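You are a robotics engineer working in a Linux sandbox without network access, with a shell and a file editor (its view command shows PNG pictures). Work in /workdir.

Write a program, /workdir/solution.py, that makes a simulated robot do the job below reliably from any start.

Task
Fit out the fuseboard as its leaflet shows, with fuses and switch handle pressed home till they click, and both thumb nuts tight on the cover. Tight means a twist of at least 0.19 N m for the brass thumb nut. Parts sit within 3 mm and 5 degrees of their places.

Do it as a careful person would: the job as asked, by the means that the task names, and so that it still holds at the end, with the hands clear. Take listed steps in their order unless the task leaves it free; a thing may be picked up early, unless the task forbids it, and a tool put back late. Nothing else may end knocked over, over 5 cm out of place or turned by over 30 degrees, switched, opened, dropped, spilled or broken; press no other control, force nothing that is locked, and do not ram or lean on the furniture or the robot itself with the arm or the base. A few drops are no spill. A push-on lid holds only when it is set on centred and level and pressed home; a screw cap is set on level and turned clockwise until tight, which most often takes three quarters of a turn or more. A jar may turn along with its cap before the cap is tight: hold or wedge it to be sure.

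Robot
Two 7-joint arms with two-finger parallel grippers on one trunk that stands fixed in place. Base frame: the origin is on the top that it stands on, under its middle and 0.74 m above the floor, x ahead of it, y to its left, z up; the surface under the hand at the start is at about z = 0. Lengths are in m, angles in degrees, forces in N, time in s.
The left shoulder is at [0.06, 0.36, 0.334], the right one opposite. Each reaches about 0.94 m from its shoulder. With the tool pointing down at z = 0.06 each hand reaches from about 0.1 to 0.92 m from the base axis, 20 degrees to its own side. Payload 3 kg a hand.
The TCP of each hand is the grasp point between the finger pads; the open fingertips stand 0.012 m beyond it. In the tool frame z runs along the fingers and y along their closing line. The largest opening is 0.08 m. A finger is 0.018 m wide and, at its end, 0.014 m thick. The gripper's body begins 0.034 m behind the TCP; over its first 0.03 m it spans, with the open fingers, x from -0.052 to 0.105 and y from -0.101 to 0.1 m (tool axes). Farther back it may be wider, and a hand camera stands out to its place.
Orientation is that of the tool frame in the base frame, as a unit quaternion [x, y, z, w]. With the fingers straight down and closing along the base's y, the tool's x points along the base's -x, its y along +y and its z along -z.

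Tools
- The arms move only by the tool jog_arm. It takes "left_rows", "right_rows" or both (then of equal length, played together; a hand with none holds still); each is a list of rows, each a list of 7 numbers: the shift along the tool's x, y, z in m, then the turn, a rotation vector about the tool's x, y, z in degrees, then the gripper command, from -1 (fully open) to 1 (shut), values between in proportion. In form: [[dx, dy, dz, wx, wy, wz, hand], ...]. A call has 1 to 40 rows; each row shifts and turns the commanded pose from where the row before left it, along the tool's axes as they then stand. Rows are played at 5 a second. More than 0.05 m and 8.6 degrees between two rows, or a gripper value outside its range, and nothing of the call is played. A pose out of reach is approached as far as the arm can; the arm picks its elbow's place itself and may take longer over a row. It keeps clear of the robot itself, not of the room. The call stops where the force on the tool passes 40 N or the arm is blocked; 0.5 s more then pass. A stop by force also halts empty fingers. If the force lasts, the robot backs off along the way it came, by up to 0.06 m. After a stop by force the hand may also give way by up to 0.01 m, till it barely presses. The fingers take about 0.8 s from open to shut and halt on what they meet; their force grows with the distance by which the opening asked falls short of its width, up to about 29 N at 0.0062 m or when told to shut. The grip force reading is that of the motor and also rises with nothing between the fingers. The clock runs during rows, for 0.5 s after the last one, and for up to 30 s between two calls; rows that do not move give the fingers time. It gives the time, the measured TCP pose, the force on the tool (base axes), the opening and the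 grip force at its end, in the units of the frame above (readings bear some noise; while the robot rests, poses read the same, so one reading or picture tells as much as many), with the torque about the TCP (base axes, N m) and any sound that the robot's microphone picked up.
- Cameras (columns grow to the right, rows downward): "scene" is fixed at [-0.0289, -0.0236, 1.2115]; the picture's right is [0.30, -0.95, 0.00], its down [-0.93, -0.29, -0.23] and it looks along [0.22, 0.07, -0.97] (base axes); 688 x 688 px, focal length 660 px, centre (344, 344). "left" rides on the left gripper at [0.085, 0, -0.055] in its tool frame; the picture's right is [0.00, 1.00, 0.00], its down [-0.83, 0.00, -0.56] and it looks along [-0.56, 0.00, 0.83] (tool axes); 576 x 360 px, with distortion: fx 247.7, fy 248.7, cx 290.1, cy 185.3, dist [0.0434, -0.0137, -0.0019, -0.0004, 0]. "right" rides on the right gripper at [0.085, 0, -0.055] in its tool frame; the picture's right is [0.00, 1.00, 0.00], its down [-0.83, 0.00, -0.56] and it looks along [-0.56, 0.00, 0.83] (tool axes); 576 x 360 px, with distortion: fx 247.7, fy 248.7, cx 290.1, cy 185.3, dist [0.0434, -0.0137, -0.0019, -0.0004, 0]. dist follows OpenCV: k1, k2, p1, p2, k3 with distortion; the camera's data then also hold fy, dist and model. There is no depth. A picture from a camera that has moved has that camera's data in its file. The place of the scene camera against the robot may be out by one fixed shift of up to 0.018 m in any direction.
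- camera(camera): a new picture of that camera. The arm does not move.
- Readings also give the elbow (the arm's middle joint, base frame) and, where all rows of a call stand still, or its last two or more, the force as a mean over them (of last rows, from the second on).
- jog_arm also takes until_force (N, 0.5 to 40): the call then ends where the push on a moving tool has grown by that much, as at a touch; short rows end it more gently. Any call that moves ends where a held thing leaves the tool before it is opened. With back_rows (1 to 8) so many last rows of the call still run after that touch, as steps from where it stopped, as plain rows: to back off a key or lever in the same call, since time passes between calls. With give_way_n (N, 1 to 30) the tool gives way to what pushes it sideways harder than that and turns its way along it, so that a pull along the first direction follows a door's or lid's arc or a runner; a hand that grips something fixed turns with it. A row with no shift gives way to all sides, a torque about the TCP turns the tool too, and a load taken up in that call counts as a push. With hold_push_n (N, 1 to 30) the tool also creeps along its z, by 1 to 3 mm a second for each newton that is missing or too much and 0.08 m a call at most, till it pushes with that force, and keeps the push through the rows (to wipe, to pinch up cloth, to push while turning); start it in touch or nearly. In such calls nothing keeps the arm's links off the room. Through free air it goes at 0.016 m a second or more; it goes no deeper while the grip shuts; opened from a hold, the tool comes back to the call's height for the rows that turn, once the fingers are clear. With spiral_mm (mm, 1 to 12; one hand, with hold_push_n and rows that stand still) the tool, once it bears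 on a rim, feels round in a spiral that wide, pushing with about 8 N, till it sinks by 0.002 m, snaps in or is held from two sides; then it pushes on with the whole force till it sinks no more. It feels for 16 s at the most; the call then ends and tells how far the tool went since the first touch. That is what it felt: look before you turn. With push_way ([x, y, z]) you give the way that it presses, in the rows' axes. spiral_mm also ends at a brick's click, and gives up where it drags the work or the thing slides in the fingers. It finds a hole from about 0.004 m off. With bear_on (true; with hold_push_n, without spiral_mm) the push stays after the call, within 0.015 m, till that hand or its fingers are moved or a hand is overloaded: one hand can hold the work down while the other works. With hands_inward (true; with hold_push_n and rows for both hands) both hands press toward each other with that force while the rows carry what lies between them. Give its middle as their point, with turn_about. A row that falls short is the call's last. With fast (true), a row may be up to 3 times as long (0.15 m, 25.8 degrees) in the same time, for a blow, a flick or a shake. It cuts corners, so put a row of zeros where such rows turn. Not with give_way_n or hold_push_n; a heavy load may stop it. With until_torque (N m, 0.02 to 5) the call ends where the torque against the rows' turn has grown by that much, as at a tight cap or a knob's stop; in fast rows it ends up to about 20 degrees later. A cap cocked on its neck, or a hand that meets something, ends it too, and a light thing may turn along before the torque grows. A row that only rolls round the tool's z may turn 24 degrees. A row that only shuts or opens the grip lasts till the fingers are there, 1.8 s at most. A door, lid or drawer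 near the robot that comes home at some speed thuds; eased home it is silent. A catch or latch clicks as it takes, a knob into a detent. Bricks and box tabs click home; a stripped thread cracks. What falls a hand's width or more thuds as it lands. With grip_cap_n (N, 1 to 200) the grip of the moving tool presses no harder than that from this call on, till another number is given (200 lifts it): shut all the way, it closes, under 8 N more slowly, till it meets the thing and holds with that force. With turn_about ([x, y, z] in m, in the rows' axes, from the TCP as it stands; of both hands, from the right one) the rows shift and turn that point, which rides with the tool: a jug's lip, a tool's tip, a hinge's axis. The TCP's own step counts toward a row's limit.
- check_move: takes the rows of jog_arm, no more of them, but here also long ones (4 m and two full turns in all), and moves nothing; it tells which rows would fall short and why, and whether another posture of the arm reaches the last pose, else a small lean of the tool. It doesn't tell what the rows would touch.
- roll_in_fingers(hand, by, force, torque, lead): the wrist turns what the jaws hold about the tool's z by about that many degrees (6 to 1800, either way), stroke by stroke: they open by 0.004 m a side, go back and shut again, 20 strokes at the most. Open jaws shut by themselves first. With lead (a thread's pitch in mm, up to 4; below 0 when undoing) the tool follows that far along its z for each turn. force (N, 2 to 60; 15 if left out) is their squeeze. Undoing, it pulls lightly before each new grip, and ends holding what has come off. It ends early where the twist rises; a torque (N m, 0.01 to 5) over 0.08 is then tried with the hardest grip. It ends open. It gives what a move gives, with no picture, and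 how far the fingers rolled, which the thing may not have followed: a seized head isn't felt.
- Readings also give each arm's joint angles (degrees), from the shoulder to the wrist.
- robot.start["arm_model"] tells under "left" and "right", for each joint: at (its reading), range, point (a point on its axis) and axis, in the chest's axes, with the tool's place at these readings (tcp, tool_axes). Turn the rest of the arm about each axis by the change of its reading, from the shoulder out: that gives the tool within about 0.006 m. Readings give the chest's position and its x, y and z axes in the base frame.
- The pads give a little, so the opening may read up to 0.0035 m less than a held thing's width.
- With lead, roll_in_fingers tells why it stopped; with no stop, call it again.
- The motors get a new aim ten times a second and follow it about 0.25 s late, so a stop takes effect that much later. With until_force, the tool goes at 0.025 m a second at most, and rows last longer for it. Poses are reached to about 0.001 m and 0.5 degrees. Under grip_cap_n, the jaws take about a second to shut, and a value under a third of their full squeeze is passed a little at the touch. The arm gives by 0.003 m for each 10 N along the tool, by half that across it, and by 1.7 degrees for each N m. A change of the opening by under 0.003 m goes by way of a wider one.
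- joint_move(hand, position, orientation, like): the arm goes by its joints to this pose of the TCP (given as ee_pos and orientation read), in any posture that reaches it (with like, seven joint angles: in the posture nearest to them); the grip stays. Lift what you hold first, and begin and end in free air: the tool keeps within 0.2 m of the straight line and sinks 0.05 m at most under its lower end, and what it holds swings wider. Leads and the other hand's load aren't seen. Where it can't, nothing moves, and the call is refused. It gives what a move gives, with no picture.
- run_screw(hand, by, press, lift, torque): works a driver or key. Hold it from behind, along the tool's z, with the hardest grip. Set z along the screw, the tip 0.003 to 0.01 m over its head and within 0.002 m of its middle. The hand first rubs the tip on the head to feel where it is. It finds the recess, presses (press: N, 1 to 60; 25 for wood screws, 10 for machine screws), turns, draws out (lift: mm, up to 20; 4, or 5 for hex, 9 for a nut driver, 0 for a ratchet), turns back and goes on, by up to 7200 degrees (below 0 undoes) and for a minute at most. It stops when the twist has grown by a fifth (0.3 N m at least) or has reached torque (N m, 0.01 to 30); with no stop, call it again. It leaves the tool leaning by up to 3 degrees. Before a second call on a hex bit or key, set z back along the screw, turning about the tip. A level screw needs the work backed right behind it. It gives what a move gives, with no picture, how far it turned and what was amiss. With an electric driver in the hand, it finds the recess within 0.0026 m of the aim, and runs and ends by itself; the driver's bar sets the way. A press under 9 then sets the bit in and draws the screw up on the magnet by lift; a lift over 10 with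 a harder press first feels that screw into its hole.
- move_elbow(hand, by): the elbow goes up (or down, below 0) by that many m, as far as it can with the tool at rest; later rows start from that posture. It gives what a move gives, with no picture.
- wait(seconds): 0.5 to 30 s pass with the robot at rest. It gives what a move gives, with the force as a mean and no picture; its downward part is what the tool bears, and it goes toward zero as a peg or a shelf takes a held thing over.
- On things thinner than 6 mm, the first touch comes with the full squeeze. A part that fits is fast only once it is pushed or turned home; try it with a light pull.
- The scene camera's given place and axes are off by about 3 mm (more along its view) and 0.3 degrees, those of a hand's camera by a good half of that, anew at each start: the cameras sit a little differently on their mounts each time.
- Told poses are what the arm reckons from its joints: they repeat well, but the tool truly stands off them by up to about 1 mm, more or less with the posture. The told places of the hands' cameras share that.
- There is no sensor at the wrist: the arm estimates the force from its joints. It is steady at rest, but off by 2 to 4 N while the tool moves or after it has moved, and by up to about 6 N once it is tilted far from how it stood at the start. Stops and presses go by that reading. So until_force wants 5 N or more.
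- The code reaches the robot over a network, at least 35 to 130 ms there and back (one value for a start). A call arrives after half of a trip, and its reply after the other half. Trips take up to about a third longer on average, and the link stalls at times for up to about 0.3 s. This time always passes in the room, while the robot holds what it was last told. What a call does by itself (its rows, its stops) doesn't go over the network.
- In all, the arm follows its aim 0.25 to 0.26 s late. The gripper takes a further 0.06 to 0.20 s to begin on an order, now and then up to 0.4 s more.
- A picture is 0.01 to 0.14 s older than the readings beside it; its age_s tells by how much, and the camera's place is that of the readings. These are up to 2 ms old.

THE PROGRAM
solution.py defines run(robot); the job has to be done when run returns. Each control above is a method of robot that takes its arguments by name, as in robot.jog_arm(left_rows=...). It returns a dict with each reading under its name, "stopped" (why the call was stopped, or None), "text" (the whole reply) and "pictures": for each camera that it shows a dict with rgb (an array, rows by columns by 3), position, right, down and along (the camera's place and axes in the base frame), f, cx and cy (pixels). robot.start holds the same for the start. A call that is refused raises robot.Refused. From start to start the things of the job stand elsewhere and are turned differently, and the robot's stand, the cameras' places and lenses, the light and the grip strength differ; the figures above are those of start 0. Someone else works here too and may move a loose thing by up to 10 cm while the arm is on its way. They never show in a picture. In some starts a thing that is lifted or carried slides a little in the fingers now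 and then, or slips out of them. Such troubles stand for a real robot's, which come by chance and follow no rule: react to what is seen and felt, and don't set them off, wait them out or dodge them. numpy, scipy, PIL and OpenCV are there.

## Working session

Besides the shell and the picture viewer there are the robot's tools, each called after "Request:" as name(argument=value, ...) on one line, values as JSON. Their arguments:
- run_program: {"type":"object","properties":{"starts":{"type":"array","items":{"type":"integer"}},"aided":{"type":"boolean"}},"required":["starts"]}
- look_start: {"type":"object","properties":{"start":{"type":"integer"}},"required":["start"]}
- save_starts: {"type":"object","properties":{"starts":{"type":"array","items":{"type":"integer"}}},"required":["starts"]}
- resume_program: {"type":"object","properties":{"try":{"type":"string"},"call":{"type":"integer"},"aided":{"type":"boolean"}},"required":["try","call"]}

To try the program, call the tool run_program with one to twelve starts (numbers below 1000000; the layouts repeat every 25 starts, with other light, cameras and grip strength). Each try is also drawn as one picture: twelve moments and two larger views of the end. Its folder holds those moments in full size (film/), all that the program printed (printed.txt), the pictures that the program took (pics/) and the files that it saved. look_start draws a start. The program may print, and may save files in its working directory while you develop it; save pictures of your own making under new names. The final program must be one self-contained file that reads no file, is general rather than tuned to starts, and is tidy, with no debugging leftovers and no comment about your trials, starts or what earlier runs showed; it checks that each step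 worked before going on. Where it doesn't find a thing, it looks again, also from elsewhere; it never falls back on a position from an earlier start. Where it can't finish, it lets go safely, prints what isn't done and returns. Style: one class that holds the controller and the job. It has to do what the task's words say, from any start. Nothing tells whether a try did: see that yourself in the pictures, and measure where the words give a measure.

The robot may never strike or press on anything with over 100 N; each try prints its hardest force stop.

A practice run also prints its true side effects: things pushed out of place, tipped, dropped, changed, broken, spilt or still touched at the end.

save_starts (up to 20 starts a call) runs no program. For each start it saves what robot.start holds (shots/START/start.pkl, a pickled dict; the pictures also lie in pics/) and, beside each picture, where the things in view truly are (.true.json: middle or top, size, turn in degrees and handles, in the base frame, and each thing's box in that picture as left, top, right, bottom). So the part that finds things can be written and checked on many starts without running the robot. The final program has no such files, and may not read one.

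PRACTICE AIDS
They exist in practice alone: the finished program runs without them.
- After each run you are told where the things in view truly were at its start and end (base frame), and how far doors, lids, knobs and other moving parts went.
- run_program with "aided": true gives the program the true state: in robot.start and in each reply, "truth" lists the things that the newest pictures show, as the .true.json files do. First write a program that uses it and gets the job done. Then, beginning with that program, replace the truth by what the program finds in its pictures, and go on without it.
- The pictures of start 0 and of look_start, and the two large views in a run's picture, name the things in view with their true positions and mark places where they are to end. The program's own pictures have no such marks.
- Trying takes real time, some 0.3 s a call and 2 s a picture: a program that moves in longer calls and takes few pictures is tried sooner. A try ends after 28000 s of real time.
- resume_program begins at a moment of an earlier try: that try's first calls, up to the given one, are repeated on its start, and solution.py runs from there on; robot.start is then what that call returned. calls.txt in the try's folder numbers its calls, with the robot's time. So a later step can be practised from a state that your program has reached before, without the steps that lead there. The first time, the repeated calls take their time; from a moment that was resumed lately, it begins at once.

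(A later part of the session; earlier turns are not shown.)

```bash
cd /workdir; cat src/e_class.py
```

```text
# ---------------------------------------------------------------- the job

# Where each part's foot sits on the board, how far above that it may first touch (mm), and whether it clicks.
SEATS = {"shield": (58.5, 13, False), "carrier": (63.7, 11, True), "handle": (70.5, 10.5, True),
         "cover": (58.5, 61, False), "nut": (114.3, 5, False)}
# Spots on the left half of the table to look down on, and for each new search a set of its own.
SURVEYS = [[(0.14, 0.66), (0.38, 0.52), (0.44, 0.2), (0.2, 0.08)],
           [(0.0, 0.62), (0.35, 0.76), (0.58, 0.55), (0.33, 0.34), (0.55, 0.12), (0.1, 0.12), (0.3, 0.0)]]
UNSEEN = np.array([box((-100, 900), (-1200, 1200), (0, 270))])
HOVER_HEIGHT = 0.185
# Offsets on the board (mm) to try in turn when a part won't go in.
NUDGES = [(0, 0), (0, 0), (1.2, 0), (-1.2, 0), (0, 1), (0, -1), (2.2, 0), (-2.2, 0)]


class Fitter:
    """Drives the two arms and does the job."""

    def __init__(self, robot):
        self.robot, self.readings, self.sounds = robot, robot.start, []
        chest = np.array(robot.start["chest position"])
        self.arms = {hand: arm_chain(robot.start["arm_model"][hand], chest) for hand in HANDS}
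        self.mounts = {hand: SimpleNamespace(error=np.eye(4), table=np.full(3, 135.0)) for hand in HANDS}
        self.aims = {hand: self.tool(hand) for hand in HANDS}
        self.openings = dict.fromkeys(HANDS, 0.08)
        self.loads = dict.fromkeys(HANDS)
        self.parked = {hand: self.rest_posture(hand, (0.12, 0.72 * side)) for hand, side in zip(HANDS, (1, -1))}
        self.things, self.unseen, self.table, self.unreachable = [], UNSEEN, None, []
        self.board, self.cover = self.add("board"), self.add("cover", "brown")
        self.add("rest")
        self.add("leaflet")

    def add(self, kind, paint=None):
        self.things.append(SimpleNamespace(kind=kind, paint=paint, shape=SHAPES[kind], pose=None, seat=None,
                                           hold=None, score=0.0))
        return self.things[-1]

    def known(self, *left_out):
        return [thing for thing in self.things if thing.pose is not None and not any(thing is o for o in left_out)]

    # ---- the robot's state

    def note(self, reply):
        self.readings = reply
        if reply.get("heard"):
            self.sounds.append(str(reply["heard"]))
        return not reply["stopped"]

    def tool(self, hand):
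        rotation = Rotation.from_quat(self.readings[hand + "_orientation"]).as_matrix()
        return frame(rotation, self.readings[hand + "_ee_pos"])

    def posture(self, hand):
        return np.radians(self.readings[hand + "_joint angles"])

    def width(self, hand):
        return self.readings[hand + "_width"]

    def holding(self, hand):
        return self.loads[hand] is not None and self.width(hand) > 0.006

    def load_boxes(self, hand):
        load = self.loads[hand]
        return NOTHING if load is None else moved(load.hold, load.shape.boxes)

    def arm_boxes(self, hand, posture):
        arm = self.arms[hand]
        return np.concatenate([arm.base, link_boxes(arm, posture[None])[0],
                               moved(tool_poses(arm, posture[None])[0], hand_boxes(self.width(hand)))])

    # ---- short moves

    def command(self, hand):
        return float(np.clip(1 - self.openings[hand] / 0.04, -1, 1))

    def glide(self, hand, *poses, step=0.03, **options):
        """Moves the tool through the poses; False where it was stopped."""
        rows = jog_rows([self.aims[hand], *poses], step, self.command(hand))
        for first in range(0, len(rows), 40):
            if not self.note(self.robot.jog_arm(**{hand + "_rows": rows[first:first + 40]}, **options)):
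                self.aims[hand] = self.tool(hand)
                return False
        self.aims[hand] = poses[-1]
        return True

    def align(self, hand, pose, **options):
        """Moves the tool to a pose in free air, and takes out what the joints' friction leaves over."""
        arrived = self.glide(hand, pose, **options)
        for _ in range(2):
            if not arrived or apart(self.tool(hand), pose) > 5 * MM:
                self.aims[hand] = self.tool(hand)
                return False
            if np.linalg.norm((self.tool(hand) - pose)[:2, 3]) < 0.35 * MM and angle(self.tool(hand), pose) < 0.35:
                break
            arrived = self.glide(hand, pose @ inverse(self.tool(hand)) @ self.aims[hand])
        return arrived

    def grip(self, hand, opening):
        self.openings[hand] = min(opening, 0.08)
        self.note(self.robot.jog_arm(**{hand + "_rows": [[0] * 6 + [self.command(hand)]]}))

    def in_reach(self, hand, poses):
        rows = jog_rows([self.aims[hand], *poses], 0.03, self.command(hand))
        return "every row is in reach" in self.robot.check_move(**{hand + "_rows": rows[:40]})["text"]

    # ---- long moves

    def obstacles(self, hand, *left_out, other_parked=True):
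        other = HANDS[hand == "left"]
        return np.concatenate([boxes_of(self.known(*left_out)), self.unseen, TABLE, MAST,
                               self.arm_boxes(other, self.parked[other] if other_parked else self.posture(other))])

    def room(self, hand, postures, gripper, obstacles):
        """How far the arm and the boxes on its tool stay from everything, for each posture."""
        arm = self.arms[hand]
        tools, links = moved(tool_poses(arm, postures), gripper), link_boxes(arm, postures)[:, 2:]
        return np.minimum.reduce([clearance(tools, obstacles), clearance(links, obstacles) - 5 * MM,
                                  own_clearance(arm, postures, gripper) + 5 * MM])

    def postures_for(self, hand, pose, gripper, obstacles, margin):
        """The clear postures that reach a pose, the easiest first."""
        arm = self.arms[hand]
        if np.linalg.norm(pose[:3, 3] - arm.point[1]) > 0.95:
            return []
        postures, reached = solve_postures(arm, pose, seed_postures(arm, pose))
        postures = postures[reached & (self.room(hand, postures, gripper, obstacles) > margin)]
        return list(postures[np.argsort(awkwardness(arm, postures))])

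    def rest_posture(self, hand, toward, roll=REST_POSTURE[6]):
        x, y = np.array(toward[:2]) - self.arms[hand].point[0, :2]
        return np.array([np.arctan2(y, x) * self.arms[hand].axis[0, 2], *REST_POSTURE[1:6], roll])

    def route(self, hand, goal):
        """Postures between which the arm can go straight, by its joints, to the goal; None if there are none."""
        start, arm = self.posture(hand), self.arms[hand]
        gripper = np.concatenate([hand_boxes(self.width(hand)), self.load_boxes(hand)])
        obstacles = self.obstacles(hand, other_parked=False)
        a, b = (self.rest_posture(hand, tool_poses(arm, end[None])[0, :3, 3], end[6]) for end in (start, goal))
        ahead = self.rest_posture(hand, (1, arm.point[0, 1]), (start[6] + goal[6]) / 2)
        for margin, vias in product((0.018, 0.008), (
                [], [(start + goal) / 3 + (a + b) / 6], [(a + b) / 2], [a], [b], [a, b], [ahead], [a, ahead, b])):
            path = [start, *vias, goal]
            legs = (self.room(hand, np.linspace(p, q, 32), gripper, obstacles) for p, q in zip(path, path[1:]))
            if all(gaps.min() > min(margin, gaps[0] - 2 * MM, gaps[-1] - 2 * MM) for gaps in legs):
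                return path
        return None

    def travel(self, hand, goal):
        """Takes the arm to a posture; False where it found no way, was stopped or lost its load."""
        path = self.route(hand, goal)
        if path is None:
            return False
        legs = list(zip(path, path[1:]))
        while legs:
            start, end = legs.pop(0)
            tools = tool_poses(self.arms[hand], np.linspace(start, end, 21))
            points = tools[:, :3, 3]
            swerve = np.linalg.norm(points - np.linspace(points[0], points[-1], 21), axis=1).max()
            if swerve > 0.16 or points[:, 2].min() < points[[0, -1], 2].min() - 0.04:
                legs[:0] = [(start, (start + end) / 2), ((start + end) / 2, end)]
            elif abs(end - start).max() > 0.01:
                try:
                    arrived = self.note(self.robot.joint_move(
                        hand=hand, position=points[-1].tolist(), like=np.degrees(end).tolist(),
                        orientation=Rotation.from_matrix(tools[-1, :3, :3]).as_quat().tolist()))
                except self.robot.Refused:
                    return False
                self.aims[hand] = tools[-1] if arrived else self.tool(hand)
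                if not arrived:
                    return False
        return True

    def park(self, hand):
        return abs(self.posture(hand) - self.parked[hand])[:6].max() < 0.25 or self.travel(hand, self.parked[hand])

    def make_way_for(self, hand):
        other = HANDS[hand == "left"]
        if not (self.park(other) or self.park(hand) and self.park(other)):
            raise RuntimeError(f"the {other} arm can't get out of the way")

    # ---- looking

    def view_from(self, hand, picture):
        other = HANDS[hand == "left"]
        screens = [moved(self.tool(hand), np.concatenate([hand_boxes(self.width(hand))[:4]])), MAST,
                   self.arms[hand].base, link_boxes(self.arms[hand], self.posture(hand)[None])[0, :4],
                   self.arm_boxes(other, self.posture(other))]
        return make_view(picture, self.mounts[hand], np.concatenate(screens))

    def look(self, hand):
        return self.view_from(hand, self.robot.camera(camera=hand)["pictures"][hand])

    def look_from(self, hand, poses):
        """A list with the view from the first of these tool poses that the hand gets to, or an empty one."""
        self.make_way_for(hand)
        gripper = np.concatenate([hand_boxes(self.width(hand)), self.load_boxes(hand)])
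        for pose in poses:
            for posture in self.postures_for(hand, pose, gripper, self.obstacles(hand), 0.015)[:1]:
                if self.travel(hand, posture):
                    return [self.look(hand)]
        return []

    def look_down(self, hand, spot, distance, swing=0.0):
        x, y = np.array(spot[:2]) - self.arms[hand].point[0, :2]
        facing = np.degrees(np.arctan2(y, x)) + swing
        return self.look_from(hand, [aim_camera((*spot[:2], 0), distance + farther, facing, pitch)
                                     for farther, pitch in ((0, 34), (0, 50), (0.08, 34), (0, 15), (0.1, 0))])

    def look_round(self, spots, swing=0.0):
        views = []
        for hand, side in zip(HANDS, (1, -1)):
            self.grip(hand, 0.0)
            for x, y in spots:
                views += self.look_down(hand, (x, y * side), 0.42, swing * side)
            views += self.look_from(hand, [aim_camera((0.68, 0.1 * side, 0.1), 0.52, -15 * side, -10)])
        return views

    def look_at_board(self, hand):
        views = []
        for yaw in heading(self.board.pose) + np.array([0, 180]):
            views += self.look_from(hand, [aim_camera(centre_of(self.board), distance, yaw + aside, pitch) for
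                                           aside in (0, 45, -45) for distance, pitch in ((0.24, 0), (0.3, 30))])
        return views

    def move_board(self, pose):
        """Takes over a measured pose of the board, as far as it can have moved on the table."""
        self.board.pose = shift(*pose[:2, 3]) @ turn("z", heading(pose))
        for thing in self.things:
            if thing.seat is not None:
                thing.pose = self.board.pose @ thing.seat

    def find_large(self, views, thing):
        """Finds the board, the cover, the rest or the leaflet in pictures taken from high up."""
        score, pose = sweep(views, thing.kind)
        if score > LEAST_SWEEP[thing.kind]:
            thing.pose = fit_edges(views, thing.shape, pose, [10, 10, 0.01, 0.01, 0.01, 4], NOTHING, (6, 5, 4, 3, 2))
            if thing is self.board:
                self.move_board(thing.pose)

    def calibrate(self, views):
        """Fits the cameras' mounts together with the board and the small parts."""
        things = [thing for thing in self.known() if thing is self.board or thing.kind not in PATCHES]
        bodies = [(thing.shape, thing.pose, [5, 5, 0.01, 0.01, 0.01, 4], boxes_of(self.known(thing, self.cover)))
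                  for thing in things]
        for thing, pose in zip(things, fit_together(views, bodies, (5, 4, 3, 3, 2, 2), [1.5, 1.5, 2.5, 0.3, 0.3, 0.3])):
            thing.pose = pose

    def observe(self, views):
        """Checks the loose things that these pictures show against them, and looks for those that are missing."""
        eyes, doubtful = np.array([view.told[:3, 3] for view in views]), []
        for thing in self.known():
            if thing.paint and thing.seat is None:
                screens = boxes_of(self.known(thing, self.cover))
                near = np.linalg.norm(eyes - centre_of(thing), axis=1).min() < (0.33 if len(views) == 1 else 0.7)
                if near and agreement(views, thing, thing.pose, screens)[1] > (0.15 if thing is self.cover else 0.5):
                    thing.score, thing.pose = settle(views, thing, thing.pose, screens)
                    if thing.score < (0.25 if thing is self.cover else SURE_MATCH):
                        doubtful.append((thing.score, thing, thing.pose))
                        thing.pose = None
        missing = [thing for thing in self.things if thing.pose is None and thing.hold is None]
        find_parts(views, [thing for thing in missing if thing.kind not in PATCHES], self.known(), doubtful)
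        for thing in missing:
            if thing.kind in PATCHES and len(views) > 1:
                self.find_large(views, thing)

    def survey(self):
        """Finds everything, calibrates the cameras and reads the board's label; gives the ways' colours."""
        views = [self.view_from(hand, self.robot.start["pictures"][hand]) for hand in HANDS]
        for spots in SURVEYS:
            views += self.look_round(spots)
            self.observe(views)
            if len(self.known()) == len(self.things):
                break
        if self.board.pose is None:
            raise RuntimeError("the fuseboard is nowhere to be seen")
        self.unseen = UNSEEN.copy()
        self.unseen[0, :4] = raised(UNSEEN[0, :4], -0.2)
        self.calibrate(views)
        for hand in HANDS[::-1]:
            views += self.look_at_board(hand)
        self.calibrate(views)
        order = read_label(views, self.board)
        if order is None:
            raise RuntimeError("the fuseboard's label can't be read")
        for kind, paint in [*product(("shield", "carrier"), order), ("handle", "orange")] + [("nut", "brass")] * 2:
            self.add(kind, paint)
        self.observe(views)
        self.calibrate(views)
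        self.table = ConvexHull(np.vstack([apply(thing.pose, thing.shape.corners)[:, :2] for thing in self.known()]))
        self.unseen = NOTHING
        return order
< truncated lines 293-367 >
...nd])[:6].max() < 0.25)
                hold = inverse(tool) @ pose
                load = moved(hold, thing.shape.boxes)
                if cost + 0.3 < best.cost:
                    pick = way_down(hand, tool, 0.04, opening, load)
                    if cost + pick.cost + 0.15 < best.cost:
                        total = cost + pick.cost + way_down(hand, place, rise, width + 0.011, load).cost
                        if total < best.cost:
                            best = SimpleNamespace(cost=total, hand=hand, pick=pick, hold=hold, width=width,
                                                   opening=opening, target=target)
        return best if np.isfinite(best.cost) else None

    def targets_at(self, thing, seat):
        """The poses in which a thing fits a seat on the board."""
        spins = [turn("z", spin) for spin in np.arange(0.0, 360, thing.shape.spin or 30)]
        if thing.kind == "shield":
            spins += [spin @ thing.shape.rests[0] @ shift(z=thing.shape.size[2]) @ UPSIDE_DOWN for spin in spins]
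        return self.board.pose @ seat @ np.array(spins)

    def plan_to_seat(self, thing, pose, seat):
        return self.plan(thing, pose, self.targets_at(thing, seat), (SEATS[thing.kind][1] + 8) * MM, 42)

    def free_spots(self, thing, near):
        """Places on the table with room round them, the handiest first."""
        spots = np.mgrid[0.1:0.7:0.025, -0.7:0.7:0.025].reshape(2, -1).T
        spots = spots[(spots @ self.table.equations[:, :2].T + self.table.equations[:, 2]).max(1) < 0]
        around = np.concatenate([boxes_of(self.known(thing)), MAST] + [arm.base for arm in self.arms.values()])
        column = np.array([box((0, 0), (0, 0), (10, 30))])
        gaps = clearance(moved(shift(*spots.T), column), around, 0.13) - thing.shape.size[:2].min() / 2
        reach = np.array([np.linalg.norm(spots - arm.point[0, :2], axis=1) for arm in self.arms.values()])
        costs = (-12 * gaps + 6 * np.maximum(0.36 - reach, 0).sum(0) + 2 * np.maximum(reach - 0.65, 0).sum(0)
                 + np.linalg.norm(spots - near[:2], axis=1))
        chosen = []
        for k in np.argsort(costs):
            if gaps[k] > 0.035 and all(np.linalg.norm(spots[k] - spot) > 0.07 for spot in chosen + [near[:2]]):
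                chosen.append(spots[k])
        return chosen[:10]

    def targets_on(self, thing, spot, rest):
        """The poses in which a thing can lie at a spot in this way without touching anything."""
        middle = shift(*-centre_of(thing, rest)[:2]) @ rest
        targets = shift(*spot) @ turn("z", np.arange(0.0, 360, 30)) @ middle
        return targets[clearance(moved(targets, thing.shape.boxes), boxes_of(self.known(thing))) > 0.015]

    def plan_detour(self, thing, pose, seat):
        """A move to a free spot from which a thing can be seated, or at least lies more nearly upright."""
        spots = self.free_spots(thing, pose[:3, 3])
        for rest in thing.shape.rests:
            if lean(rest) > 1 and lean(rest) > lean(pose) + 10:
                break
            for spot in spots:
                plan = self.plan(thing, pose, self.targets_on(thing, spot, rest), 0.03, 68)
                if plan and (lean(rest) > 1 or self.plan_to_seat(thing, plan.target, seat)):
                    return plan
        return None

    def way_to(self, hand, targets, rise):
        """Carries the load to a hover above the handiest of the targets; gives that descent, or None."""
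        thing, ways = self.loads[hand], []
        opening, obstacles = self.width(hand) + 0.011, self.obstacles(hand)
        places = targets @ inverse(thing.hold)
        for target, place, cost in zip(targets, places, crowding(
                clearance(moved(places, hand_boxes(opening)), obstacles, 0.01) + 0.5 * MM)):
            way = np.isfinite(cost) and lean(place) > 110 and self.descent(
                hand, place, rise, opening, self.load_boxes(hand), obstacles)
            if way:
                way.target, way.cost = target, way.cost + cost + 0.1 * abs(way.posture - self.posture(hand)).max()
                ways.append(way)
        for way in sorted(ways, key=lambda way: way.cost):
            if self.travel(hand, way.posture) and self.in_reach(hand, [way.low, way.pose]):
                return way
            if not self.holding(hand):
                break
            self.unreachable.append((hand, way.pose))
        return None

    # ---- handling

    def fetch(self, thing, plan):
        """Picks a thing up; False where it has been moved, is out of reach or isn't in the fingers."""
        hand, pick, planned = plan.hand, plan.pick, thing.pose
        self.make_way_for(hand)
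        self.grip(hand, plan.opening)
        if not (self.travel(hand, pick.posture) and self.in_reach(hand, [pick.low, pick.pose])):
            self.unreachable.append((hand, pick.pose))
            return False
        for height in (0.04, 0.012):
            self.observe([self.look(hand)])
            if thing.pose is None or apart(thing.pose, planned) > 0.008 or angle(thing.pose, planned) > 10:
                break
            grasp = thing.pose @ inverse(plan.hold)
            if clearance(moved(grasp, hand_boxes(plan.opening)), self.obstacles(hand, thing)) < 1 * MM:
                break
            if not (self.glide(hand, raised(grasp, height)) if height > 0.02 else
                    self.align(hand, raised(grasp, height), step=0.005, until_force=9)):
                break
        else:
            if self.glide(hand, grasp, step=0.005, until_force=9) or apart(self.tool(hand), grasp) < 2 * MM:
                self.grip(hand, 0.0)
                if abs(self.width(hand) - plan.width + 1 * MM) < 3 * MM:
                    short = (inverse(self.tool(hand)) @ grasp)[:3, 3]
                    thing.hold, thing.pose, self.loads[hand] = shift(short[0], 0, short[2]) @ plan.hold, None, thing
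                    self.glide(hand, raised(grasp, 0.04), step=0.015)
                    self.glide(hand, pick.hover)
                    return self.holding(hand)
                self.grip(hand, plan.opening)
        self.withdraw(hand, pick)
        return False

    def withdraw(self, hand, way):
        aim = self.aims[hand]
        self.glide(hand, raised(aim, max(0, way.low[2, 3] - aim[2, 3])), way.hover)

    def release(self, hand):
        """Takes the load off the fingers and opens them."""
        self.glide(hand, self.tool(hand))
        self.grip(hand, self.width(hand) + 0.012)
        self.forget_load(hand)

    def forget_load(self, hand):
        if self.loads[hand] is not None:
            self.loads[hand].hold = self.loads[hand] = None

    def measure_load(self, hand):
        """Measures how the load sits in the fingers now, and gives the picture."""
        view, thing = self.look(hand), self.loads[hand]
        score, pose = pose_in_fingers(view, thing, self.tool(hand))
        if score > 0.25:
            thing.hold = inverse(self.tool(hand)) @ pose
        view.screens = np.concatenate([view.screens, moved(self.tool(hand), self.load_boxes(hand))
                                       if thing is not self.cover else NOTHING])
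        return view

    def measure_board(self, view):
        """The board's pose as this picture has it, with the arm's own error; None where it isn't there."""
        screens = boxes_of(self.known(self.board, self.cover))
        pose = fit_edges([view], self.board.shape, self.board.pose, [1.5, 1.5, 1, 0.15, 0.15, 0.4], screens,
                         (5, 4, 3, 2, 2))
        self.board.score = agreement([view], self.board, pose, screens)[0]
        return pose if self.board.score > 0.3 else None

    def set_down(self, hand, targets):
        """Stands the load on the table at one of the targets; False where it is still in the fingers."""
        thing = self.loads[hand]
        way = self.way_to(hand, targets, 0.03)
        if way is None:
            return not self.holding(hand)
        for height in (0.03, -0.5 * MM):
            self.measure_load(hand)
            self.glide(hand, raised(way.target @ inverse(thing.hold), height),
                       **({} if height > 0 else {"step": 0.003, "until_force": 8}))
            if not self.holding(hand):
                self.withdraw(hand, way)
                return True
        self.release(hand)
        thing.pose = way.target
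        self.glide(hand, raised(self.aims[hand], 0.04), step=0.01)
        self.glide(hand, way.hover)
        self.observe([self.look(hand)])
        return True

    def put_aside(self, hand):
        """Stands the load on any free spot, as nearly the way it hangs as it can lie."""
        thing = self.loads[hand]
        hanging = self.tool(hand) @ thing.hold
        for rest in sorted(thing.shape.rests, key=lambda rest: -rest[2, :3] @ hanging[2, :3]):
            for spot in self.free_spots(thing, hanging[:3, 3]):
                if self.set_down(hand, self.targets_on(thing, spot, rest)):
                    return
        raise RuntimeError(f"there is no place to put the {thing.kind} down")

    def press_home(self, hand, goal, clicks):
        """Lowers the load into its seat, where the tool is at the goal; True once it is home."""
        def height():
            return (self.tool(hand) - goal)[2, 3]

        if not clicks:
            for force in (7, 12):
                if not self.glide(hand, raised(goal, -1.5 * MM), step=0.004, until_force=force) or height() < 1.5 * MM:
                    if height() < 1.5 * MM:
                        break
            return height() < 1.5 * MM
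        self.sounds.clear()
        give = (0.15 + 0.15 * goal[2, 2] ** 2) * MM
        self.glide(hand, raised(goal, 3 * MM), step=0.002, until_force=14)
        for force in (13, 19, 25, 28):
            if "snap" in " ".join(self.sounds) or not self.holding(hand) or height() > 8.5 * MM:
                break
            self.glide(hand, raised(goal, height() - force * give), step=0.002)
        return "snap" in " ".join(self.sounds[-1:])

    def insert(self, hand, seat):
        """Fits the load into its seat and lets go of it; False where that didn't come off."""
        thing = self.loads[hand]
        _, entry, clicks = SEATS[thing.kind]
        way = self.way_to(hand, self.targets_at(thing, seat), (entry + 8) * MM)
        if way is None:
            return False
        fitted = inverse(self.board.pose) @ way.target
        for offset in [None, *NUDGES]:
            board = self.measure_board(self.measure_load(hand)) if self.holding(hand) else None
            if board is None:
                self.withdraw(hand, way)
                self.find_board_again(hand)
                return False
            self.move_board(board)
            goal = board @ shift(*np.array(offset or (0, 0)) * MM) @ fitted @ inverse(thing.hold)
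            if clearance(moved(goal, hand_boxes(self.width(hand))), self.obstacles(hand)) < 0.5 * MM:
                break
            if offset is None:
                self.glide(hand, raised(goal, min(0.07, self.aims[hand][2, 3] - goal[2, 3])),
                           raised(goal, (entry + 8) * MM), step=0.02)
                continue
            if self.align(hand, raised(goal, (entry + 2) * MM)) and self.press_home(hand, goal, clicks):
                self.release(hand)
                self.glide(hand, raised(self.aims[hand], 0.045), step=0.015)
                seated = self.is_seated(hand, thing, fitted)
                self.withdraw(hand, way)
                return seated
            self.glide(hand, raised(self.aims[hand], (goal - self.aims[hand])[2, 3] + (entry + 8) * MM), step=0.008)
        self.withdraw(hand, way)
        return False

    def is_seated(self, hand, thing, fitted):
        """Looks whether a thing that was just let go of sits in its place."""
        thing.seat, thing.pose = fitted, self.board.pose @ fitted
        view = self.look(hand)
        board = self.measure_board(view)
        expected = (self.board.pose if board is None else board) @ fitted
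        screens = boxes_of(self.known(thing, self.board))
        pose = fit_edges([view], thing.shape, expected, [1.5, 1.5, 1.5, 1.5, 1.5, 1.5 if thing.shape.spin else 0.01],
                         screens, (5, 4, 3, 2, 2))
        thing.score = agreement([view], thing, pose, screens)[0]
        if thing.score < 0.2 or apart(pose, expected) > 3 * MM or angle(pose, expected) > 5 or "pop" in " ".join(
                self.sounds[-1:]):
            thing.seat, thing.pose = None, pose if thing.score > GOOD_MATCH else None
        return thing.seat is not None

    def find_board_again(self, hand):
        if self.holding(hand):
            self.find_large(sum((self.look_down(hand, centre_of(self.board), 0.45, swing) for swing in (-50, 50)), []),
                            self.board)

    # ---- the steps

    def install(self, kind, paint, x):
        """Brings a loose part of this sort into its seat at x on the board, whatever it takes; gives the part."""
        seat = shift(x * MM, 0, SEATS[kind][0] * MM)
        wanted = [thing for thing in self.things if (thing.kind, thing.paint) == (kind, paint) and thing.seat is None]
        near, searches = None, 0
        for _ in range(12):
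            if all(thing.pose is None for thing in wanted):
                self.search(wanted, near, searches)
                searches += 1
            found = sorted((thing for thing in wanted if thing.pose is not None), key=lambda thing: lean(thing.pose) > 20)
            for planner, thing in product((self.plan_to_seat, self.plan_detour), found):
                plan = planner(thing, thing.pose, seat)
                if plan:
                    break
            else:
                near = centre_of(found[0])
                for thing in found:
                    thing.pose = None
                self.unreachable.clear()
                continue
            hand, near = plan.hand, centre_of(thing)
            if self.fetch(thing, plan):
                if planner == self.plan_detour:
                    self.set_down(hand, plan.target[None])
                elif self.insert(hand, seat) or self.holding(hand) and self.insert(hand, seat):
                    return thing
                near = self.tool(hand)[:3, 3]
            if self.holding(hand):
                self.put_aside(hand)
            if self.loads[hand] is not None:
                print(f"The {paint} {kind} slipped out of the fingers.")
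                near = self.tool(hand)[:3, 3]
                self.forget_load(hand)
        raise RuntimeError(f"the {paint} {kind} can't be seated")

    def steps(self, order):
        """The job as the leaflet lists it: for each step its name, and what does it."""
        parts = [(kind, paint, x) for kind in ("shield", "carrier") for paint, x in zip(order, WAYS)]
        return parts + [("handle", "orange", 130.0), ("cover", "brown", np.mean(STUDS))] + [
            ("nut", "brass", x) for x in STUDS]
```

```bash
cd /workdir; sed -n 288,372p src/e_class.py; cat tmp/t6.py; cat dev/lib.py; cat dev/data.py
```

```text
        self.observe(views)
        self.calibrate(views)
        self.table = ConvexHull(np.vstack([apply(thing.pose, thing.shape.corners)[:, :2] for thing in self.known()]))
        self.unseen = NOTHING
        return order

    def search(self, wanted, near, tries):
        """Looks for one of the wanted things: first round the place where it was last, then everywhere."""
        if near is not None and tries < 3:
            hand = HANDS[int(near[1] < 0)]
            self.grip(hand, 0.0)
            self.observe(sum((self.look_down(hand, near, 0.38, swing) for swing in (-50, 50)), []) or [self.look(hand)])
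        for spots, swing in zip(SURVEYS * 2, (0, 0, 60, -60)):
            if any(thing.pose is not None for thing in wanted):
                return
            self.observe(self.look_round(spots, swing))
        if all(thing.pose is None for thing in wanted):
            raise RuntimeError(f"no {wanted[0].paint} {wanted[0].kind} is to be seen")

    # ---- planning

    def descent(self, hand, pose, rise, opening, load, obstacles):
        """A way down to a tool pose, straight for the last rise: the hover above it, and what it all costs."""
        if any(hand == other and apart(pose, missed) < 0.02 and angle(pose, missed) < 7
               for other, missed in self.unreachable):
            return None
        arm, gripper, low = self.arms[hand], hand_boxes(opening), raised(pose, rise)
        outward = unit((pose[:3, 3] - arm.point[0]) * [1, 1, 0])
        backward = np.array([0, 0, 1]) - pose[:3, 2]
        hanging = -moved(pose, load)[:, 2, 3].min() + load[:, 4, 2].max() + pose[2, 3]
        height = max(HOVER_HEIGHT, 0.14 + hanging, low[2, 3] + 0.03) - low[2, 3]
        hovers = [shift(*backward / backward[2] * height) @ low, raised(low, height)] + [
            frame(Rotation.from_rotvec(np.cross([0, 0, 1], outward) * np.radians(tilt)).as_matrix() @ pose[:3, :3],
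                  low[:3, 3] + outward * out + [0, 0, height]) for out, tilt in ((0.1, 0), (0.04, 25), (0.1, 35))]
        for posture in self.postures_for(hand, pose, gripper, obstacles, 2 * MM)[:2]:
            for style, hover in enumerate(hovers):
                poses = np.concatenate([between(pose, low, np.linspace(0, 1, 4)),
                                        between(low, hover, np.linspace(0, 1, 8))])
                postures, reached = solve_postures(arm, poses, np.tile(posture, (len(poses), 1)), 20)
                if not reached.all() or abs(np.diff(postures, axis=0)).max() > 0.4:
                    continue
                gaps = self.room(hand, postures, gripper, obstacles)
                gaps[4:] = np.minimum(gaps[4:], self.room(hand, postures[4:], np.concatenate([gripper, load]), obstacles))
                if gaps.min() > 2 * MM and gaps[-1] > 0.012:
                    cost = awkwardness(arm, postures).max() * 0.5 + 0.1 * style
                    return SimpleNamespace(pose=pose, low=low, hover=hover, posture=postures[-1], cost=cost)
        return None

    def plan(self, thing, pose, targets, rise, most_lean):
        """The cheapest way to take a thing from a pose to one of the targets: hand, grasp and both descents."""
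        around = np.concatenate([boxes_of(self.known(thing)), TABLE, MAST] + [arm.base for arm in self.arms.values()])
        obstacles = {hand: self.obstacles(hand, thing) for hand in HANDS}
        best, descents = SimpleNamespace(cost=np.inf), {}

        def way_down(hand, tool, height, opening, load):
            key = (hand, *tool[:3].round(3).ravel())
            if key not in descents:
                descents[key] = self.descent(hand, tool, height, opening, load, obstacles[hand])
            return descents[key] or SimpleNamespace(cost=np.inf)

        for pitch in sorted({0.0, *np.outer([1, -1], [10, 20, 28, 33, 40, 48, 52, 56]).ravel()}, key=abs):
            if abs(pitch) / 20 + 0.5 > best.cost:
                break
            options = []
            for width, tools, costs in grasps_on(thing.shape, pose, pitch):
                narrow, wide = (hand_boxes(width + gap) for gap in (0.005, 0.011))
                tight = crowding(clearance(moved(tools, narrow), around, 0.01)) + 0.7
                roomy = crowding(clearance(moved(tools, wide), around, 0.01))
                costs = costs + np.minimum(tight, roomy) + abs(pitch) / 20
                openings = width + np.where(tight < roomy, 0.005, 0.011)
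                few = [k for k in np.argsort(costs)[:20] if np.isfinite(costs[k])]
                for target in targets if few else []:
                    places = target @ inverse(pose) @ tools[few]
                    slant = 180 - lean(places[0])
                    if slant < most_lean:
                        totals = costs[few] + crowding(clearance(moved(places, wide), around, 0.01)) + (slant / 45) ** 2
                        k = few[totals.argmin()]
                        options.append((totals.min(), tools[k], places[totals.argmin()], width, openings[k], target))
            for (cost, tool, place, width, opening, target), hand in product(sorted(options, key=lambda o: o[0]), HANDS):
                cost += 0.3 * (abs(self.posture(hand) - self.parked[hand])[:6].max() < 0.25)
                hold = inverse(tool) @ pose
                load = moved(hold, thing.shape.boxes)
                if cost + 0.3 < best.cost:
                    pick = way_down(hand, tool, 0.04, opening, load)
                    if cost + pick.cost + 0.15 < best.cost:
import sys; sys.path.insert(0,'dev')
from lib import *
exec(open('src/e_class.py').read())
def world(i):
    st=pickle.load(open(f'shots/{i}/start.pkl','rb')); f=Fitter(SimpleNamespace(start=st)); f.unseen=NOTHING
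    for k,p,pose in pickle.load(open(f'tmp/world{i}.pkl','rb')):
        t=[t for t in f.things if t.kind==k][0] if k in PATCHES else f.add(k,p); t.pose=pose
    if i==13: [t for t in f.things if t.kind=='carrier' and lean(t.pose)>170][0].pose=shift(.056,.197)@turn('z',[t for t in truth(13) if abs(t['centre'][0]-.056)<.002][0]['yaw'])
    f.readings=dict(st)
    f.table=ConvexHull(np.vstack([apply(t.pose,t.shape.corners)[:,:2] for t in f.known()]))
    for h in HANDS: f.readings[h+'_joint angles']=np.degrees(f.parked[h])
    return f
def steps():
    return [(k,c,shift(x*MM,0,SEATS[k][0]*MM)) for k in('shield','carrier') for c,x in zip(ORDER,WAYS)]+[('handle','orange',shift(.13,0,.0705)),('cover','brown',shift(-.03,0,.0585))]+[('nut','brass',shift(x*MM,0,.1143)) for x in STUDS]
if __name__=='__main__':
  for i in map(int,sys.argv[1:]):
    f=world(i); s='%2d'%i; t0=time.time(); worst=0
    for k,c,seat in steps():
        t=[t for t in f.things if t.kind==k and t.paint==c and t.seat is None][0]; t1=time.time()
        for n in range(4):
            p=f.plan_to_seat(t,t.pose,seat)
            if p: break
            d=f.plan_detour(t,t.pose,seat); s+=' [%s %s (%.2f,%.2f) lean %.0f: '%(c,k,*t.pose[:2,3],lean(t.pose))
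            if d is None: s+='NONE]'; break
            s+='%s %.0f>%.0f c%.1f to (%.2f,%.2f) lean %.0f]'%(d.hand[0],180-lean(d.pick.pose),180-lean(d.target@inverse(d.hold)),d.cost,*d.target[:2,3],lean(d.target)); t.pose=d.target
        if not p: t.seat=seat; t.pose=f.board.pose@seat; s+=' FAIL'; continue
        s+=' %s%.0f'%(p.hand[0],180-lean(p.pick.pose))+('!%.0f'%p.cost)*int(p.cost>3.5); t.seat=seat; t.pose=f.board.pose@seat; worst=max(worst,time.time()-t1)
        for h in HANDS: f.readings[h+'_joint angles']=np.degrees(p.pick.posture if h==p.hand else f.parked[h])
    print(s,'%.0fs/%.0f'%(time.time()-t0,worst),flush=True)
import sys,glob,time,pickle,numpy as np,cv2
sys.path.insert(0,'/workdir/dev')
from data import *
np.set_printoptions(precision=3,suppress=True,linewidth=170)
for _f in sorted(glob.glob('/workdir/src/[a-d]_*.py')): exec(compile(open(_f).read(),_f,'exec'))
def tool_of(r,h): return frame(Rotation.from_quat(r[h+'_orientation']).as_matrix(),r[h+'_ee_pos'])
def arms_of(st): return {h:arm_chain(st['arm_model'][h],np.array(st['chest position'])) for h in HANDS}
def new_mounts(): return {h:SimpleNamespace(error=np.eye(4),table=np.full(3,135.)) for h in HANDS}
def screens_of(arms,r,h):
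    o=HANDS[h=='left']
    return np.concatenate([moved(tool_of(r,h),hand_boxes(r[h+'_width'])[:4]),moved(tool_of(r,o),hand_boxes(r[o+'_width'])),MAST]+[np.concatenate([arms[k].base,link_boxes(arms[k],np.radians(r[k+'_joint angles'])[None])[0][:4 if k==h else 6]]) for k in HANDS])
def views_of(i,pat='survey',mounts=None):
    arms=arms_of(pickle.load(open(rundir(i)+'/start.pk','rb'))); mounts=mounts or new_mounts()
    out=[]
    extra=[]
    if pat=='survey':
        st=pickle.load(open(f'/workdir/shots/{i}/start.pkl','rb')); extra=[dict(st['pictures'][h],cam=h,read=st) for h in HANDS]
    for p in shots(i,pat)+extra:
        v=make_view(p,mounts[p['cam']],screens_of(arms,p['read'],p['cam'])); v.rgb=p['rgb']; v.hand=p['cam']; v.read=p['read']; out.append(v)
    return out,mounts
NO=np.zeros((0,5,4))
def draw(view,items,sc=1,screens=NO):
    im=cv2.resize(view.rgb[:,:,::-1].copy(),None,fx=sc,fy=sc,interpolation=cv2.INTER_CUBIC)
    for shape,pose in items:
        e=outline(view,shape,pose,screens)
        for u,b in zip(e.pixels,e.bounds): cv2.circle(im,tuple(np.round((u+.5)*sc-.5).astype(int)),int(sc>1.5),(0,255,0) if b else (255,0,255),-1)
    return im[::-1,::-1].copy()
def tile(ims,cols,out='/workdir/tmp/a.png'):
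    ims=list(ims)
    while len(ims)%cols: ims.append(ims[0]*0)
    cv2.imwrite(out,np.vstack([np.hstack(ims[i:i+cols]) for i in range(0,len(ims),cols)]))
def mk(kind,paint=None,pose=None): return SimpleNamespace(kind=kind,paint=paint,shape=SHAPES[kind],pose=pose,score=0)
ORDER=['red','blue','white','green','white','yellow']
def kit(): return [mk('shield',c) for c in ORDER]+[mk('carrier',c) for c in ORDER]+[mk('handle','orange'),mk('nut','brass'),mk('nut','brass')]
def bigs(i,V):
    import os
    f=f'/workdir/tmp/big{i}.pkl'
    if not os.path.exists(f):
        pickle.dump({k:fit_edges(V,SHAPES[k],sweep(V,k)[1],[10,10,.01,.01,.01,4],NO,(6,5,4,3,2)) for k in PATCHES},open(f,'wb'))
    return [mk(k,None,p) for k,p in pickle.load(open(f,'rb')).items()]
def tname(t):
    w=t['name'].split(); return (w[-1],{'handle':'orange'}.get(w[-1],w[0]))
import pickle,glob,json,numpy as np
def rundir(i): return sorted(glob.glob(f'/workdir/runs/01[012]_start{i}'))[0]
def shots(i,pat='*'): return [pickle.load(open(f,'rb')) for f in sorted(glob.glob(rundir(i)+f'/[0-9]*_{pat}.pkl'))]
def truth(i):
    out=[]
    L=[t for p in shots(i) for t in p['truth'] or []]+pickle.load(open(rundir(i)+'/start.pk','rb'))['truth']
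    for t in L:
        if 'size' in t and not any(u['name']==t['name'] and np.linalg.norm(np.subtract(u['centre'],t['centre']))<.01 for u in out): out.append(t)
    return out
```

View /workdir/start0/pics/000_scene.png

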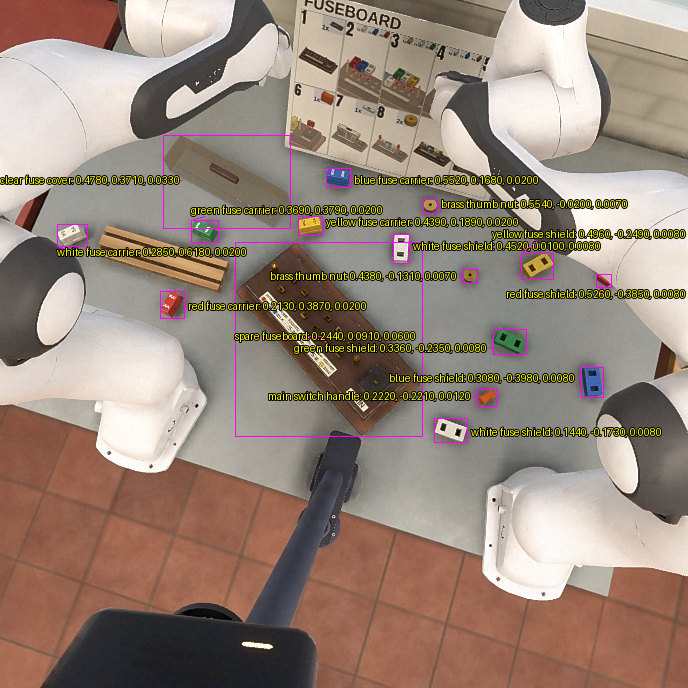

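```bash
cd /workdir; cat dev/base.py | head -80; cat solution.py | head -30; ls runs; ls runs/009_start4 | head -30; head -5 runs/009_start4/calls.txt
```

```text
import numpy as np, time, pickle, cv2
from scipy.spatial.transform import Rotation as Rot
np.set_printoptions(precision=4,suppress=True,linewidth=160)
def down(yaw=0,pitch=0,roll=0):
    return Rot.from_euler('z',yaw,degrees=True)*Rot.from_euler('y',pitch,degrees=True)*Rot.from_euler('x',roll,degrees=True)*Rot.from_quat([0,1,0,0])
CAMP=np.array([0.085,0,-0.055]); CAMA=np.array([-0.5616,0,0.8274])
def view(target,dist,yaw,pitch):
    R=down(yaw,pitch)
    return np.array(target)-R.apply(CAMA)*dist-R.apply(CAMP),R
class Dev:
    def __init__(s,robot):
        s.robot=robot; s.r=robot.start; s.g={'left':-1,'right':-1}; s.n=0; s.log=[]
        s.cmd={h:s.pose(h) for h in('left','right')}
    def pose(s,h): return np.array(s.r[h+'_ee_pos']), Rot.from_quat(s.r[h+'_orientation'])
    def rows(s,h,p1,R1,step=0.045,astep=8,fromcmd=False):
        p0,R0=s.cmd[h] if fromcmd else s.pose(h)
        d=np.array(p1)-p0; w=(R0.inv()*R1).as_rotvec()
        n=int(max(1,np.ceil(np.linalg.norm(d)/step),np.ceil(np.degrees(np.linalg.norm(w))/astep)))
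        rows=[]
        for i in range(n):
            R=R0*Rot.from_rotvec(w*i/n)
            rows.append([*map(float,R.inv().apply(d/n)),*map(float,np.degrees(w/n)),s.g[h]])
        return rows
    def jog(s,h,rows,**k):
        s.r=s.robot.jog_arm(**{h+'_rows':rows},**k); s.log.append({a:b for a,b in s.r.items() if a!='pictures'})
        return s.r
    def extra(s):
        keep=[l for l in s.r['text'].split('\n') if not l.startswith(('left_','right_','chest','clock')) and 'joints allow' not in l]
        return keep
    def say(s,h,tag=''):
        r=s.r
        print(tag,h,r['clock'],r[h+'_ee_pos'],r[h+'_orientation'],'F',r[h+'_wrist_force'],'T',r[h+'_wrist_torque'],'w',r[h+'_width'],r[h+'_finger_force'],r['stopped'],s.extra())
    def go(s,h,p,R,step=0.045,astep=8,still=0,fromcmd=False,quiet=False,**k):
        rows=s.rows(h,p,R,step,astep,fromcmd)+[[0]*6+[s.g[h]]]*still
        s.jog(h,rows,**k); s.cmd[h]=(np.array(p),R)
        q,Q=s.pose(h)
        if not quiet: print('go',h,np.array(p),'err mm',((q-p)*1000).round(1),'deg',np.degrees((Q*R.inv()).as_rotvec()).round(2),'q',s.r[h+'_joint angles'],'F',s.r[h+'_wrist_force'],s.r['stopped'],s.extra())
    def grip(s,h,g,n=1,**k):
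        s.g[h]=g; s.jog(h,[[0]*6+[g]]*n,**k); s.say(h,'grip')
    def shot(s,c,name=''):
        r=s.robot.camera(camera=c)
        d=dict(r['pictures'][c]); d['cam']=c; d['truth']=r.get('truth'); d['read']={a:b for a,b in s.r.items() if a not in('pictures','truth')}
        pickle.dump(d,open(f'{s.n:03d}_{name}.pkl','wb')); s.n+=1
        return d
def run(robot):
    def show(r): print({k:v for k,v in r.items() if not k.startswith(('left_','right_','chest')) and k!='pictures'})
    show(robot.check_move(left_rows=[[0,0,.05,0,0,0,0]]*3))
    show(robot.check_move(left_rows=[[.1,0,0,0,0,0,0]]*4))
    show(robot.check_move(left_rows=[[0,0,0,0,0,60,0]]*5))
    show(robot.check_move(left_rows=[[0,.1,0,0,0,0,0]]*5))
    show(robot.check_move(right_rows=[[0,.1,0,0,0,0,0]]*4))
    r=robot.jog_arm(left_rows=[[0,0,0,0,0,0,0]]); print([k for k in r]); print([l for l in r['text'].split('\n') if 'allow' in l], [(k,v) for k,v in r.items() if 'allow' in k])
003_start4
004_start4
005_start4
006_start4
007_start13
008_start4
009_start4
010_start0
010_start1
010_start2
010_start4
010_start5
010_start6
011_start10
011_start11
011_start12
011_start13
011_start14
011_start15
011_start3
011_start7
011_start8
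011_start9
012_start16
012_start17
012_start18
012_start19
012_start20
012_start21
012_start22
012_start23
012_start24
013_start0
000_s.pkl
001_s.pkl
002_c_lo.pkl
003_c_in.pkl
004_c_lo.pkl
005_c_done.pkl
006_nut.pkl
007_n_lo.pkl
008_n_in.pkl
009_n_roll.pkl
010_n_roll.pkl
011_n_roll.pkl
012_n_roll.pkl
013_nut.pkl
014_n_lo.pkl
015_n_in.pkl
016_n_roll.pkl
017_n_roll.pkl
018_n_roll.pkl
019_n_roll.pkl
calls.txt
film
film.png
log.pkl
pics
printed.txt
solution.py
1 2.4 s jog_arm
2 4.0 s jog_arm
3 5.8 s jog_arm
4 6.8 s jog_arm
5 7.7 s jog_arm
```

```bash
cd /workdir; cat tmp/t7.py; grep -n "roll_in\|torque" dev/e*.py | head -20; grep -h -A6 -i "roll" runs/00*/printed.txt | cut -c1-400 | head -60
```

```text
import sys; sys.path.insert(0,'dev'); sys.path.insert(0,'tmp')
from t6 import *
sh=SHAPES['carrier']
for rest in sh.rests[1:3]:
  pose=shift(.4,0)@rest; print('rest lean',lean(rest))
  for pitch in np.arange(-68.,69,4):
    for width,tools,costs in grasps_on(sh,pose,pitch):
        places=shift(.4,0)@inverse(pose)@tools; sl=180-lean(places[0])
        if sl>75: continue
        h=hand_boxes(width+.011); g1=clearance(moved(tools,h),TABLE); g2=clearance(moved(places,h),TABLE); c=costs+crowding(g1)+crowding(g2); k=c.argmin() if np.isfinite(c).any() else np.minimum(g1,g2).argmax()
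        print(pitch,'w %.0f slant %.0f n %d cost %.1f (%.1f) gaps %.1f %.1f'%(width*1e3,sl,len(tools),c[k],costs[k],g1[k]*1e3,g2[k]*1e3),(inverse(pose)@tools[k])[:3,3]*1e3)
dev/e5.py:9:        print(tag,'t',d.r['clock'],'cmd',(B.inv().apply(c-B0)*1000).round(1),'at',(B.inv().apply(p-B0)*1000).round(1),'F',B.inv().apply(np.array(d.r[h+'_wrist_force'])).round(1),'T',d.r[h+'_wrist_torque'],'w',d.r[h+'_width'],(d.r['stopped'] or '')[:60],'HEARD',d.r.get('heard'))
dev/e5.py:77:            d.r=robot.roll_in_fingers(hand=R,by=720,force=15,torque=.25,lead=1.0); rep(R,'roll'); print(d.extra()); d.cmd[R]=d.pose(R); print(d.r['right_orientation'])
dev/e5.py:79:            if 'tight' in d.r['text'] or 'torque' in ' '.join(d.extra()): break
roll t 234.6 cmd [ 77.2   1.4 131.5] at [ 79.3  -0.3 131.5] F [1.3 0.8 0.8] T [0.47, 0.11, 0.1] w 0.0 the jaws are shut, and hold nothing HEARD None
['stops so far: 3, the hardest at 50 N', 'fingers rolled: 0.0', 'strokes: 0', 'stopped: the jaws are shut, and hold nothing']
[-0.388, 0.921, 0.013, -0.031]
[{'name': 'brass thumb nut', 'centre': [0.353, -0.408, 0.007], 'size': [0.024, 0.024, 0.014], 'yaw': -74.0, 'tilt': 0, 'foot_top_z': [0.0, 0.014]}, {'name': 'brass thumb nut', 'centre': [0.404, 0.007, 0.007], 'size': [0.024, 0.024, 0.014], 'yaw': -134.0, 'tilt': 0, 'foot_top_z': [0.0, 0.014]}]
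roll t 236.8 cmd [ 79.3  -0.3 131.5] at [ 79.3  -0.3 131.5] F [1.4 0.7 1. ] T [0.45, 0.07, 0.1] w 0.0 the jaws are shut, and hold nothing HEARD None
['stops so far: 3, the hardest at 50 N', 'fingers rolled: 0.0', 'strokes: 0', 'stopped: the jaws are shut, and hold nothing']
[-0.388, 0.921, 0.013, -0.031]
[{'name': 'brass thumb nut', 'centre': [0.353, -0.408, 0.007], 'size': [0.024, 0.024, 0.014], 'yaw': -74.0, 'tilt': 0, 'foot_top_z': [0.0, 0.014]}, {'name': 'brass thumb nut', 'centre': [0.404, 0.007, 0.007], 'size': [0.024, 0.024, 0.014], 'yaw': -134.0, 'tilt': 0, 'foot_top_z': [0.0, 0.014]}]
roll t 238.9 cmd [ 79.3  -0.3 131.5] at [ 79.3  -0.3 131.5] F [1.5 0.8 0.9] T [0.5, 0.08, 0.05] w 0.0 the jaws are shut, and hold nothing HEARD None
['stops so far: 3, the hardest at 50 N', 'fingers rolled: 0.0', 'strokes: 0', 'stopped: the jaws are shut, and hold nothing']
[-0.388, 0.921, 0.013, -0.031]
[{'name': 'brass thumb nut', 'centre': [0.353, -0.408, 0.007], 'size': [0.024, 0.024, 0.014], 'yaw': -74.0, 'tilt': 0, 'foot_top_z': [0.0, 0.014]}, {'name': 'brass thumb nut', 'centre': [0.404, 0.007, 0.007], 'size': [0.024, 0.024, 0.014], 'yaw': -134.0, 'tilt': 0, 'foot_top_z': [0.0, 0.014]}]
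roll t 241.1 cmd [ 79.3  -0.3 131.5] at [ 79.3  -0.3 131.5] F [1.7 0.6 1. ] T [0.52, 0.03, 0.02] w 0.0 the jaws are shut, and hold nothing HEARD None
['stops so far: 3, the hardest at 50 N', 'fingers rolled: 0.0', 'strokes: 0', 'stopped: the jaws are shut, and hold nothing']
[-0.388, 0.921, 0.013, -0.031]
[{'name': 'brass thumb nut', 'centre': [0.353, -0.408, 0.007], 'size': [0.024, 0.024, 0.014], 'yaw': -74.0, 'tilt': 0, 'foot_top_z': [0.0, 0.014]}, {'name': 'brass thumb nut', 'centre': [0.404, 0.007, 0.007], 'size': [0.024, 0.024, 0.014], 'yaw': -134.0, 'tilt': 0, 'foot_top_z': [0.0, 0.014]}]
grip right 243.2 [0.2905, -0.0953, 0.1913] [-0.387, 0.922, 0.014, -0.03] F [1.5, -0.8, -0.9] T [0.31, 0.08, -0.04] w 0.0524 0.0 None ['stops so far: 3, the hardest at 50 N']
nut at [0.353, -0.408, 0.007]
nudged t 251.4 cmd [393.6  53.1  46. ] at [394.2  54.2  46.1] F [1.  1.4 0.9] T [0.44, 0.16, 0.01] w 0.0524  HEARD None
grip right 254.5 [0.3528, -0.4078, 0.0158] [0.001, 1.0, -0.002, 0.003] F [0.4, -1.8, 0.7] T [0.46, -0.02, 0.03] w 0.0243 27.0 None ['stops so far: 3, the hardest at 50 N']
--
roll t 322.8 cmd [-140.7   -0.8  130.3] at [-140.7   -0.2  127.1] F [ 1.7  0.5 -1. ] T [0.34, 0.18, -0.02] w 0.0378  HEARD None
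['stops so far: 3, the hardest at 50 N', 'fingers rolled: 720.0', 'strokes: 6']
[-0.392, 0.92, -0.004, -0.003]
[{'name': 'brass thumb nut', 'centre': [0.284, 0.125, 0.119], 'size': [0.024, 0.024, 0.014], 'yaw': -14.0, 'tilt': 0, 'foot_top_z': [0.112, 0.126]}, {'name': 'brass thumb nut', 'centre': [0.404, 0.007, 0.007], 'size': [0.024, 0.024, 0.014], 'yaw': -134.0, 'tilt': 0, 'foot_top_z': [0.0, 0.014]}]
roll t 378.2 cmd [-140.7   -0.2  127.1] at [-140.8   -0.3  123.4] F [ 1.1  0.6 -0.5] T [0.44, 0.09, -0.01] w 0.0381  HEARD None
['stops so far: 3, the hardest at 50 N', 'fingers rolled: 720.0', 'strokes: 5']
[-0.4, 0.917, -0.009, -0.006]
[{'name': 'brass thumb nut', 'centre': [0.284, 0.125, 0.117], 'size': [0.024, 0.024, 0.014], 'yaw': -13.0, 'tilt': 0, 'foot_top_z': [0.11, 0.124]}, {'name': 'brass thumb nut', 'centre': [0.404, 0.007, 0.007], 'size': [0.024, 0.024, 0.014], 'yaw': -134.0, 'tilt': 0, 'foot_top_z': [0.0, 0.014]}]
roll t 435.4 cmd [-140.8   -0.3  123.4] at [-140.8   -0.6  121.2] F [ 1.7  0.7 -2. ] T [0.57, -0.07, -0.02] w 0.0381  HEARD None
['stops so far: 3, the hardest at 50 N', 'fingers rolled: 720.0', 'strokes: 6']
[-0.405, 0.914, -0.008, -0.007]
[{'name': 'brass thumb nut', 'centre': [0.283, 0.125, 0.115], 'size': [0.024, 0.024, 0.014], 'yaw': -12.0, 'tilt': 0, 'foot_top_z': [0.108, 0.122]}, {'name': 'brass thumb nut', 'centre': [0.404, 0.007, 0.007], 'size': [0.024, 0.024, 0.014], 'yaw': -134.0, 'tilt': 0, 'foot_top_z': [0.0, 0.014]}]
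roll t 493.5 cmd [-140.8   -0.6  121.2] at [-140.2   -0.9  122.7] F [ 2.3  0.3 -1.2] T [0.37, 0.0, 0.0] w 0.0381  HEARD None
['stops so far: 3, the hardest at 50 N', 'fingers rolled: 720.0', 'strokes: 5']
[-0.404, 0.915, -0.004, -0.007]
[{'name': 'brass thumb nut', 'centre': [0.283, 0.125, 0.115], 'size': [0.024, 0.024, 0.014], 'yaw': -37.0, 'tilt': 0, 'foot_top_z': [0.108, 0.122]}, {'name': 'brass thumb nut', 'centre': [0.404, 0.007, 0.007], 'size': [0.024, 0.024, 0.014], 'yaw': -134.0, 'tilt': 0, 'foot_top_z': [0.0, 0.014]}]
```

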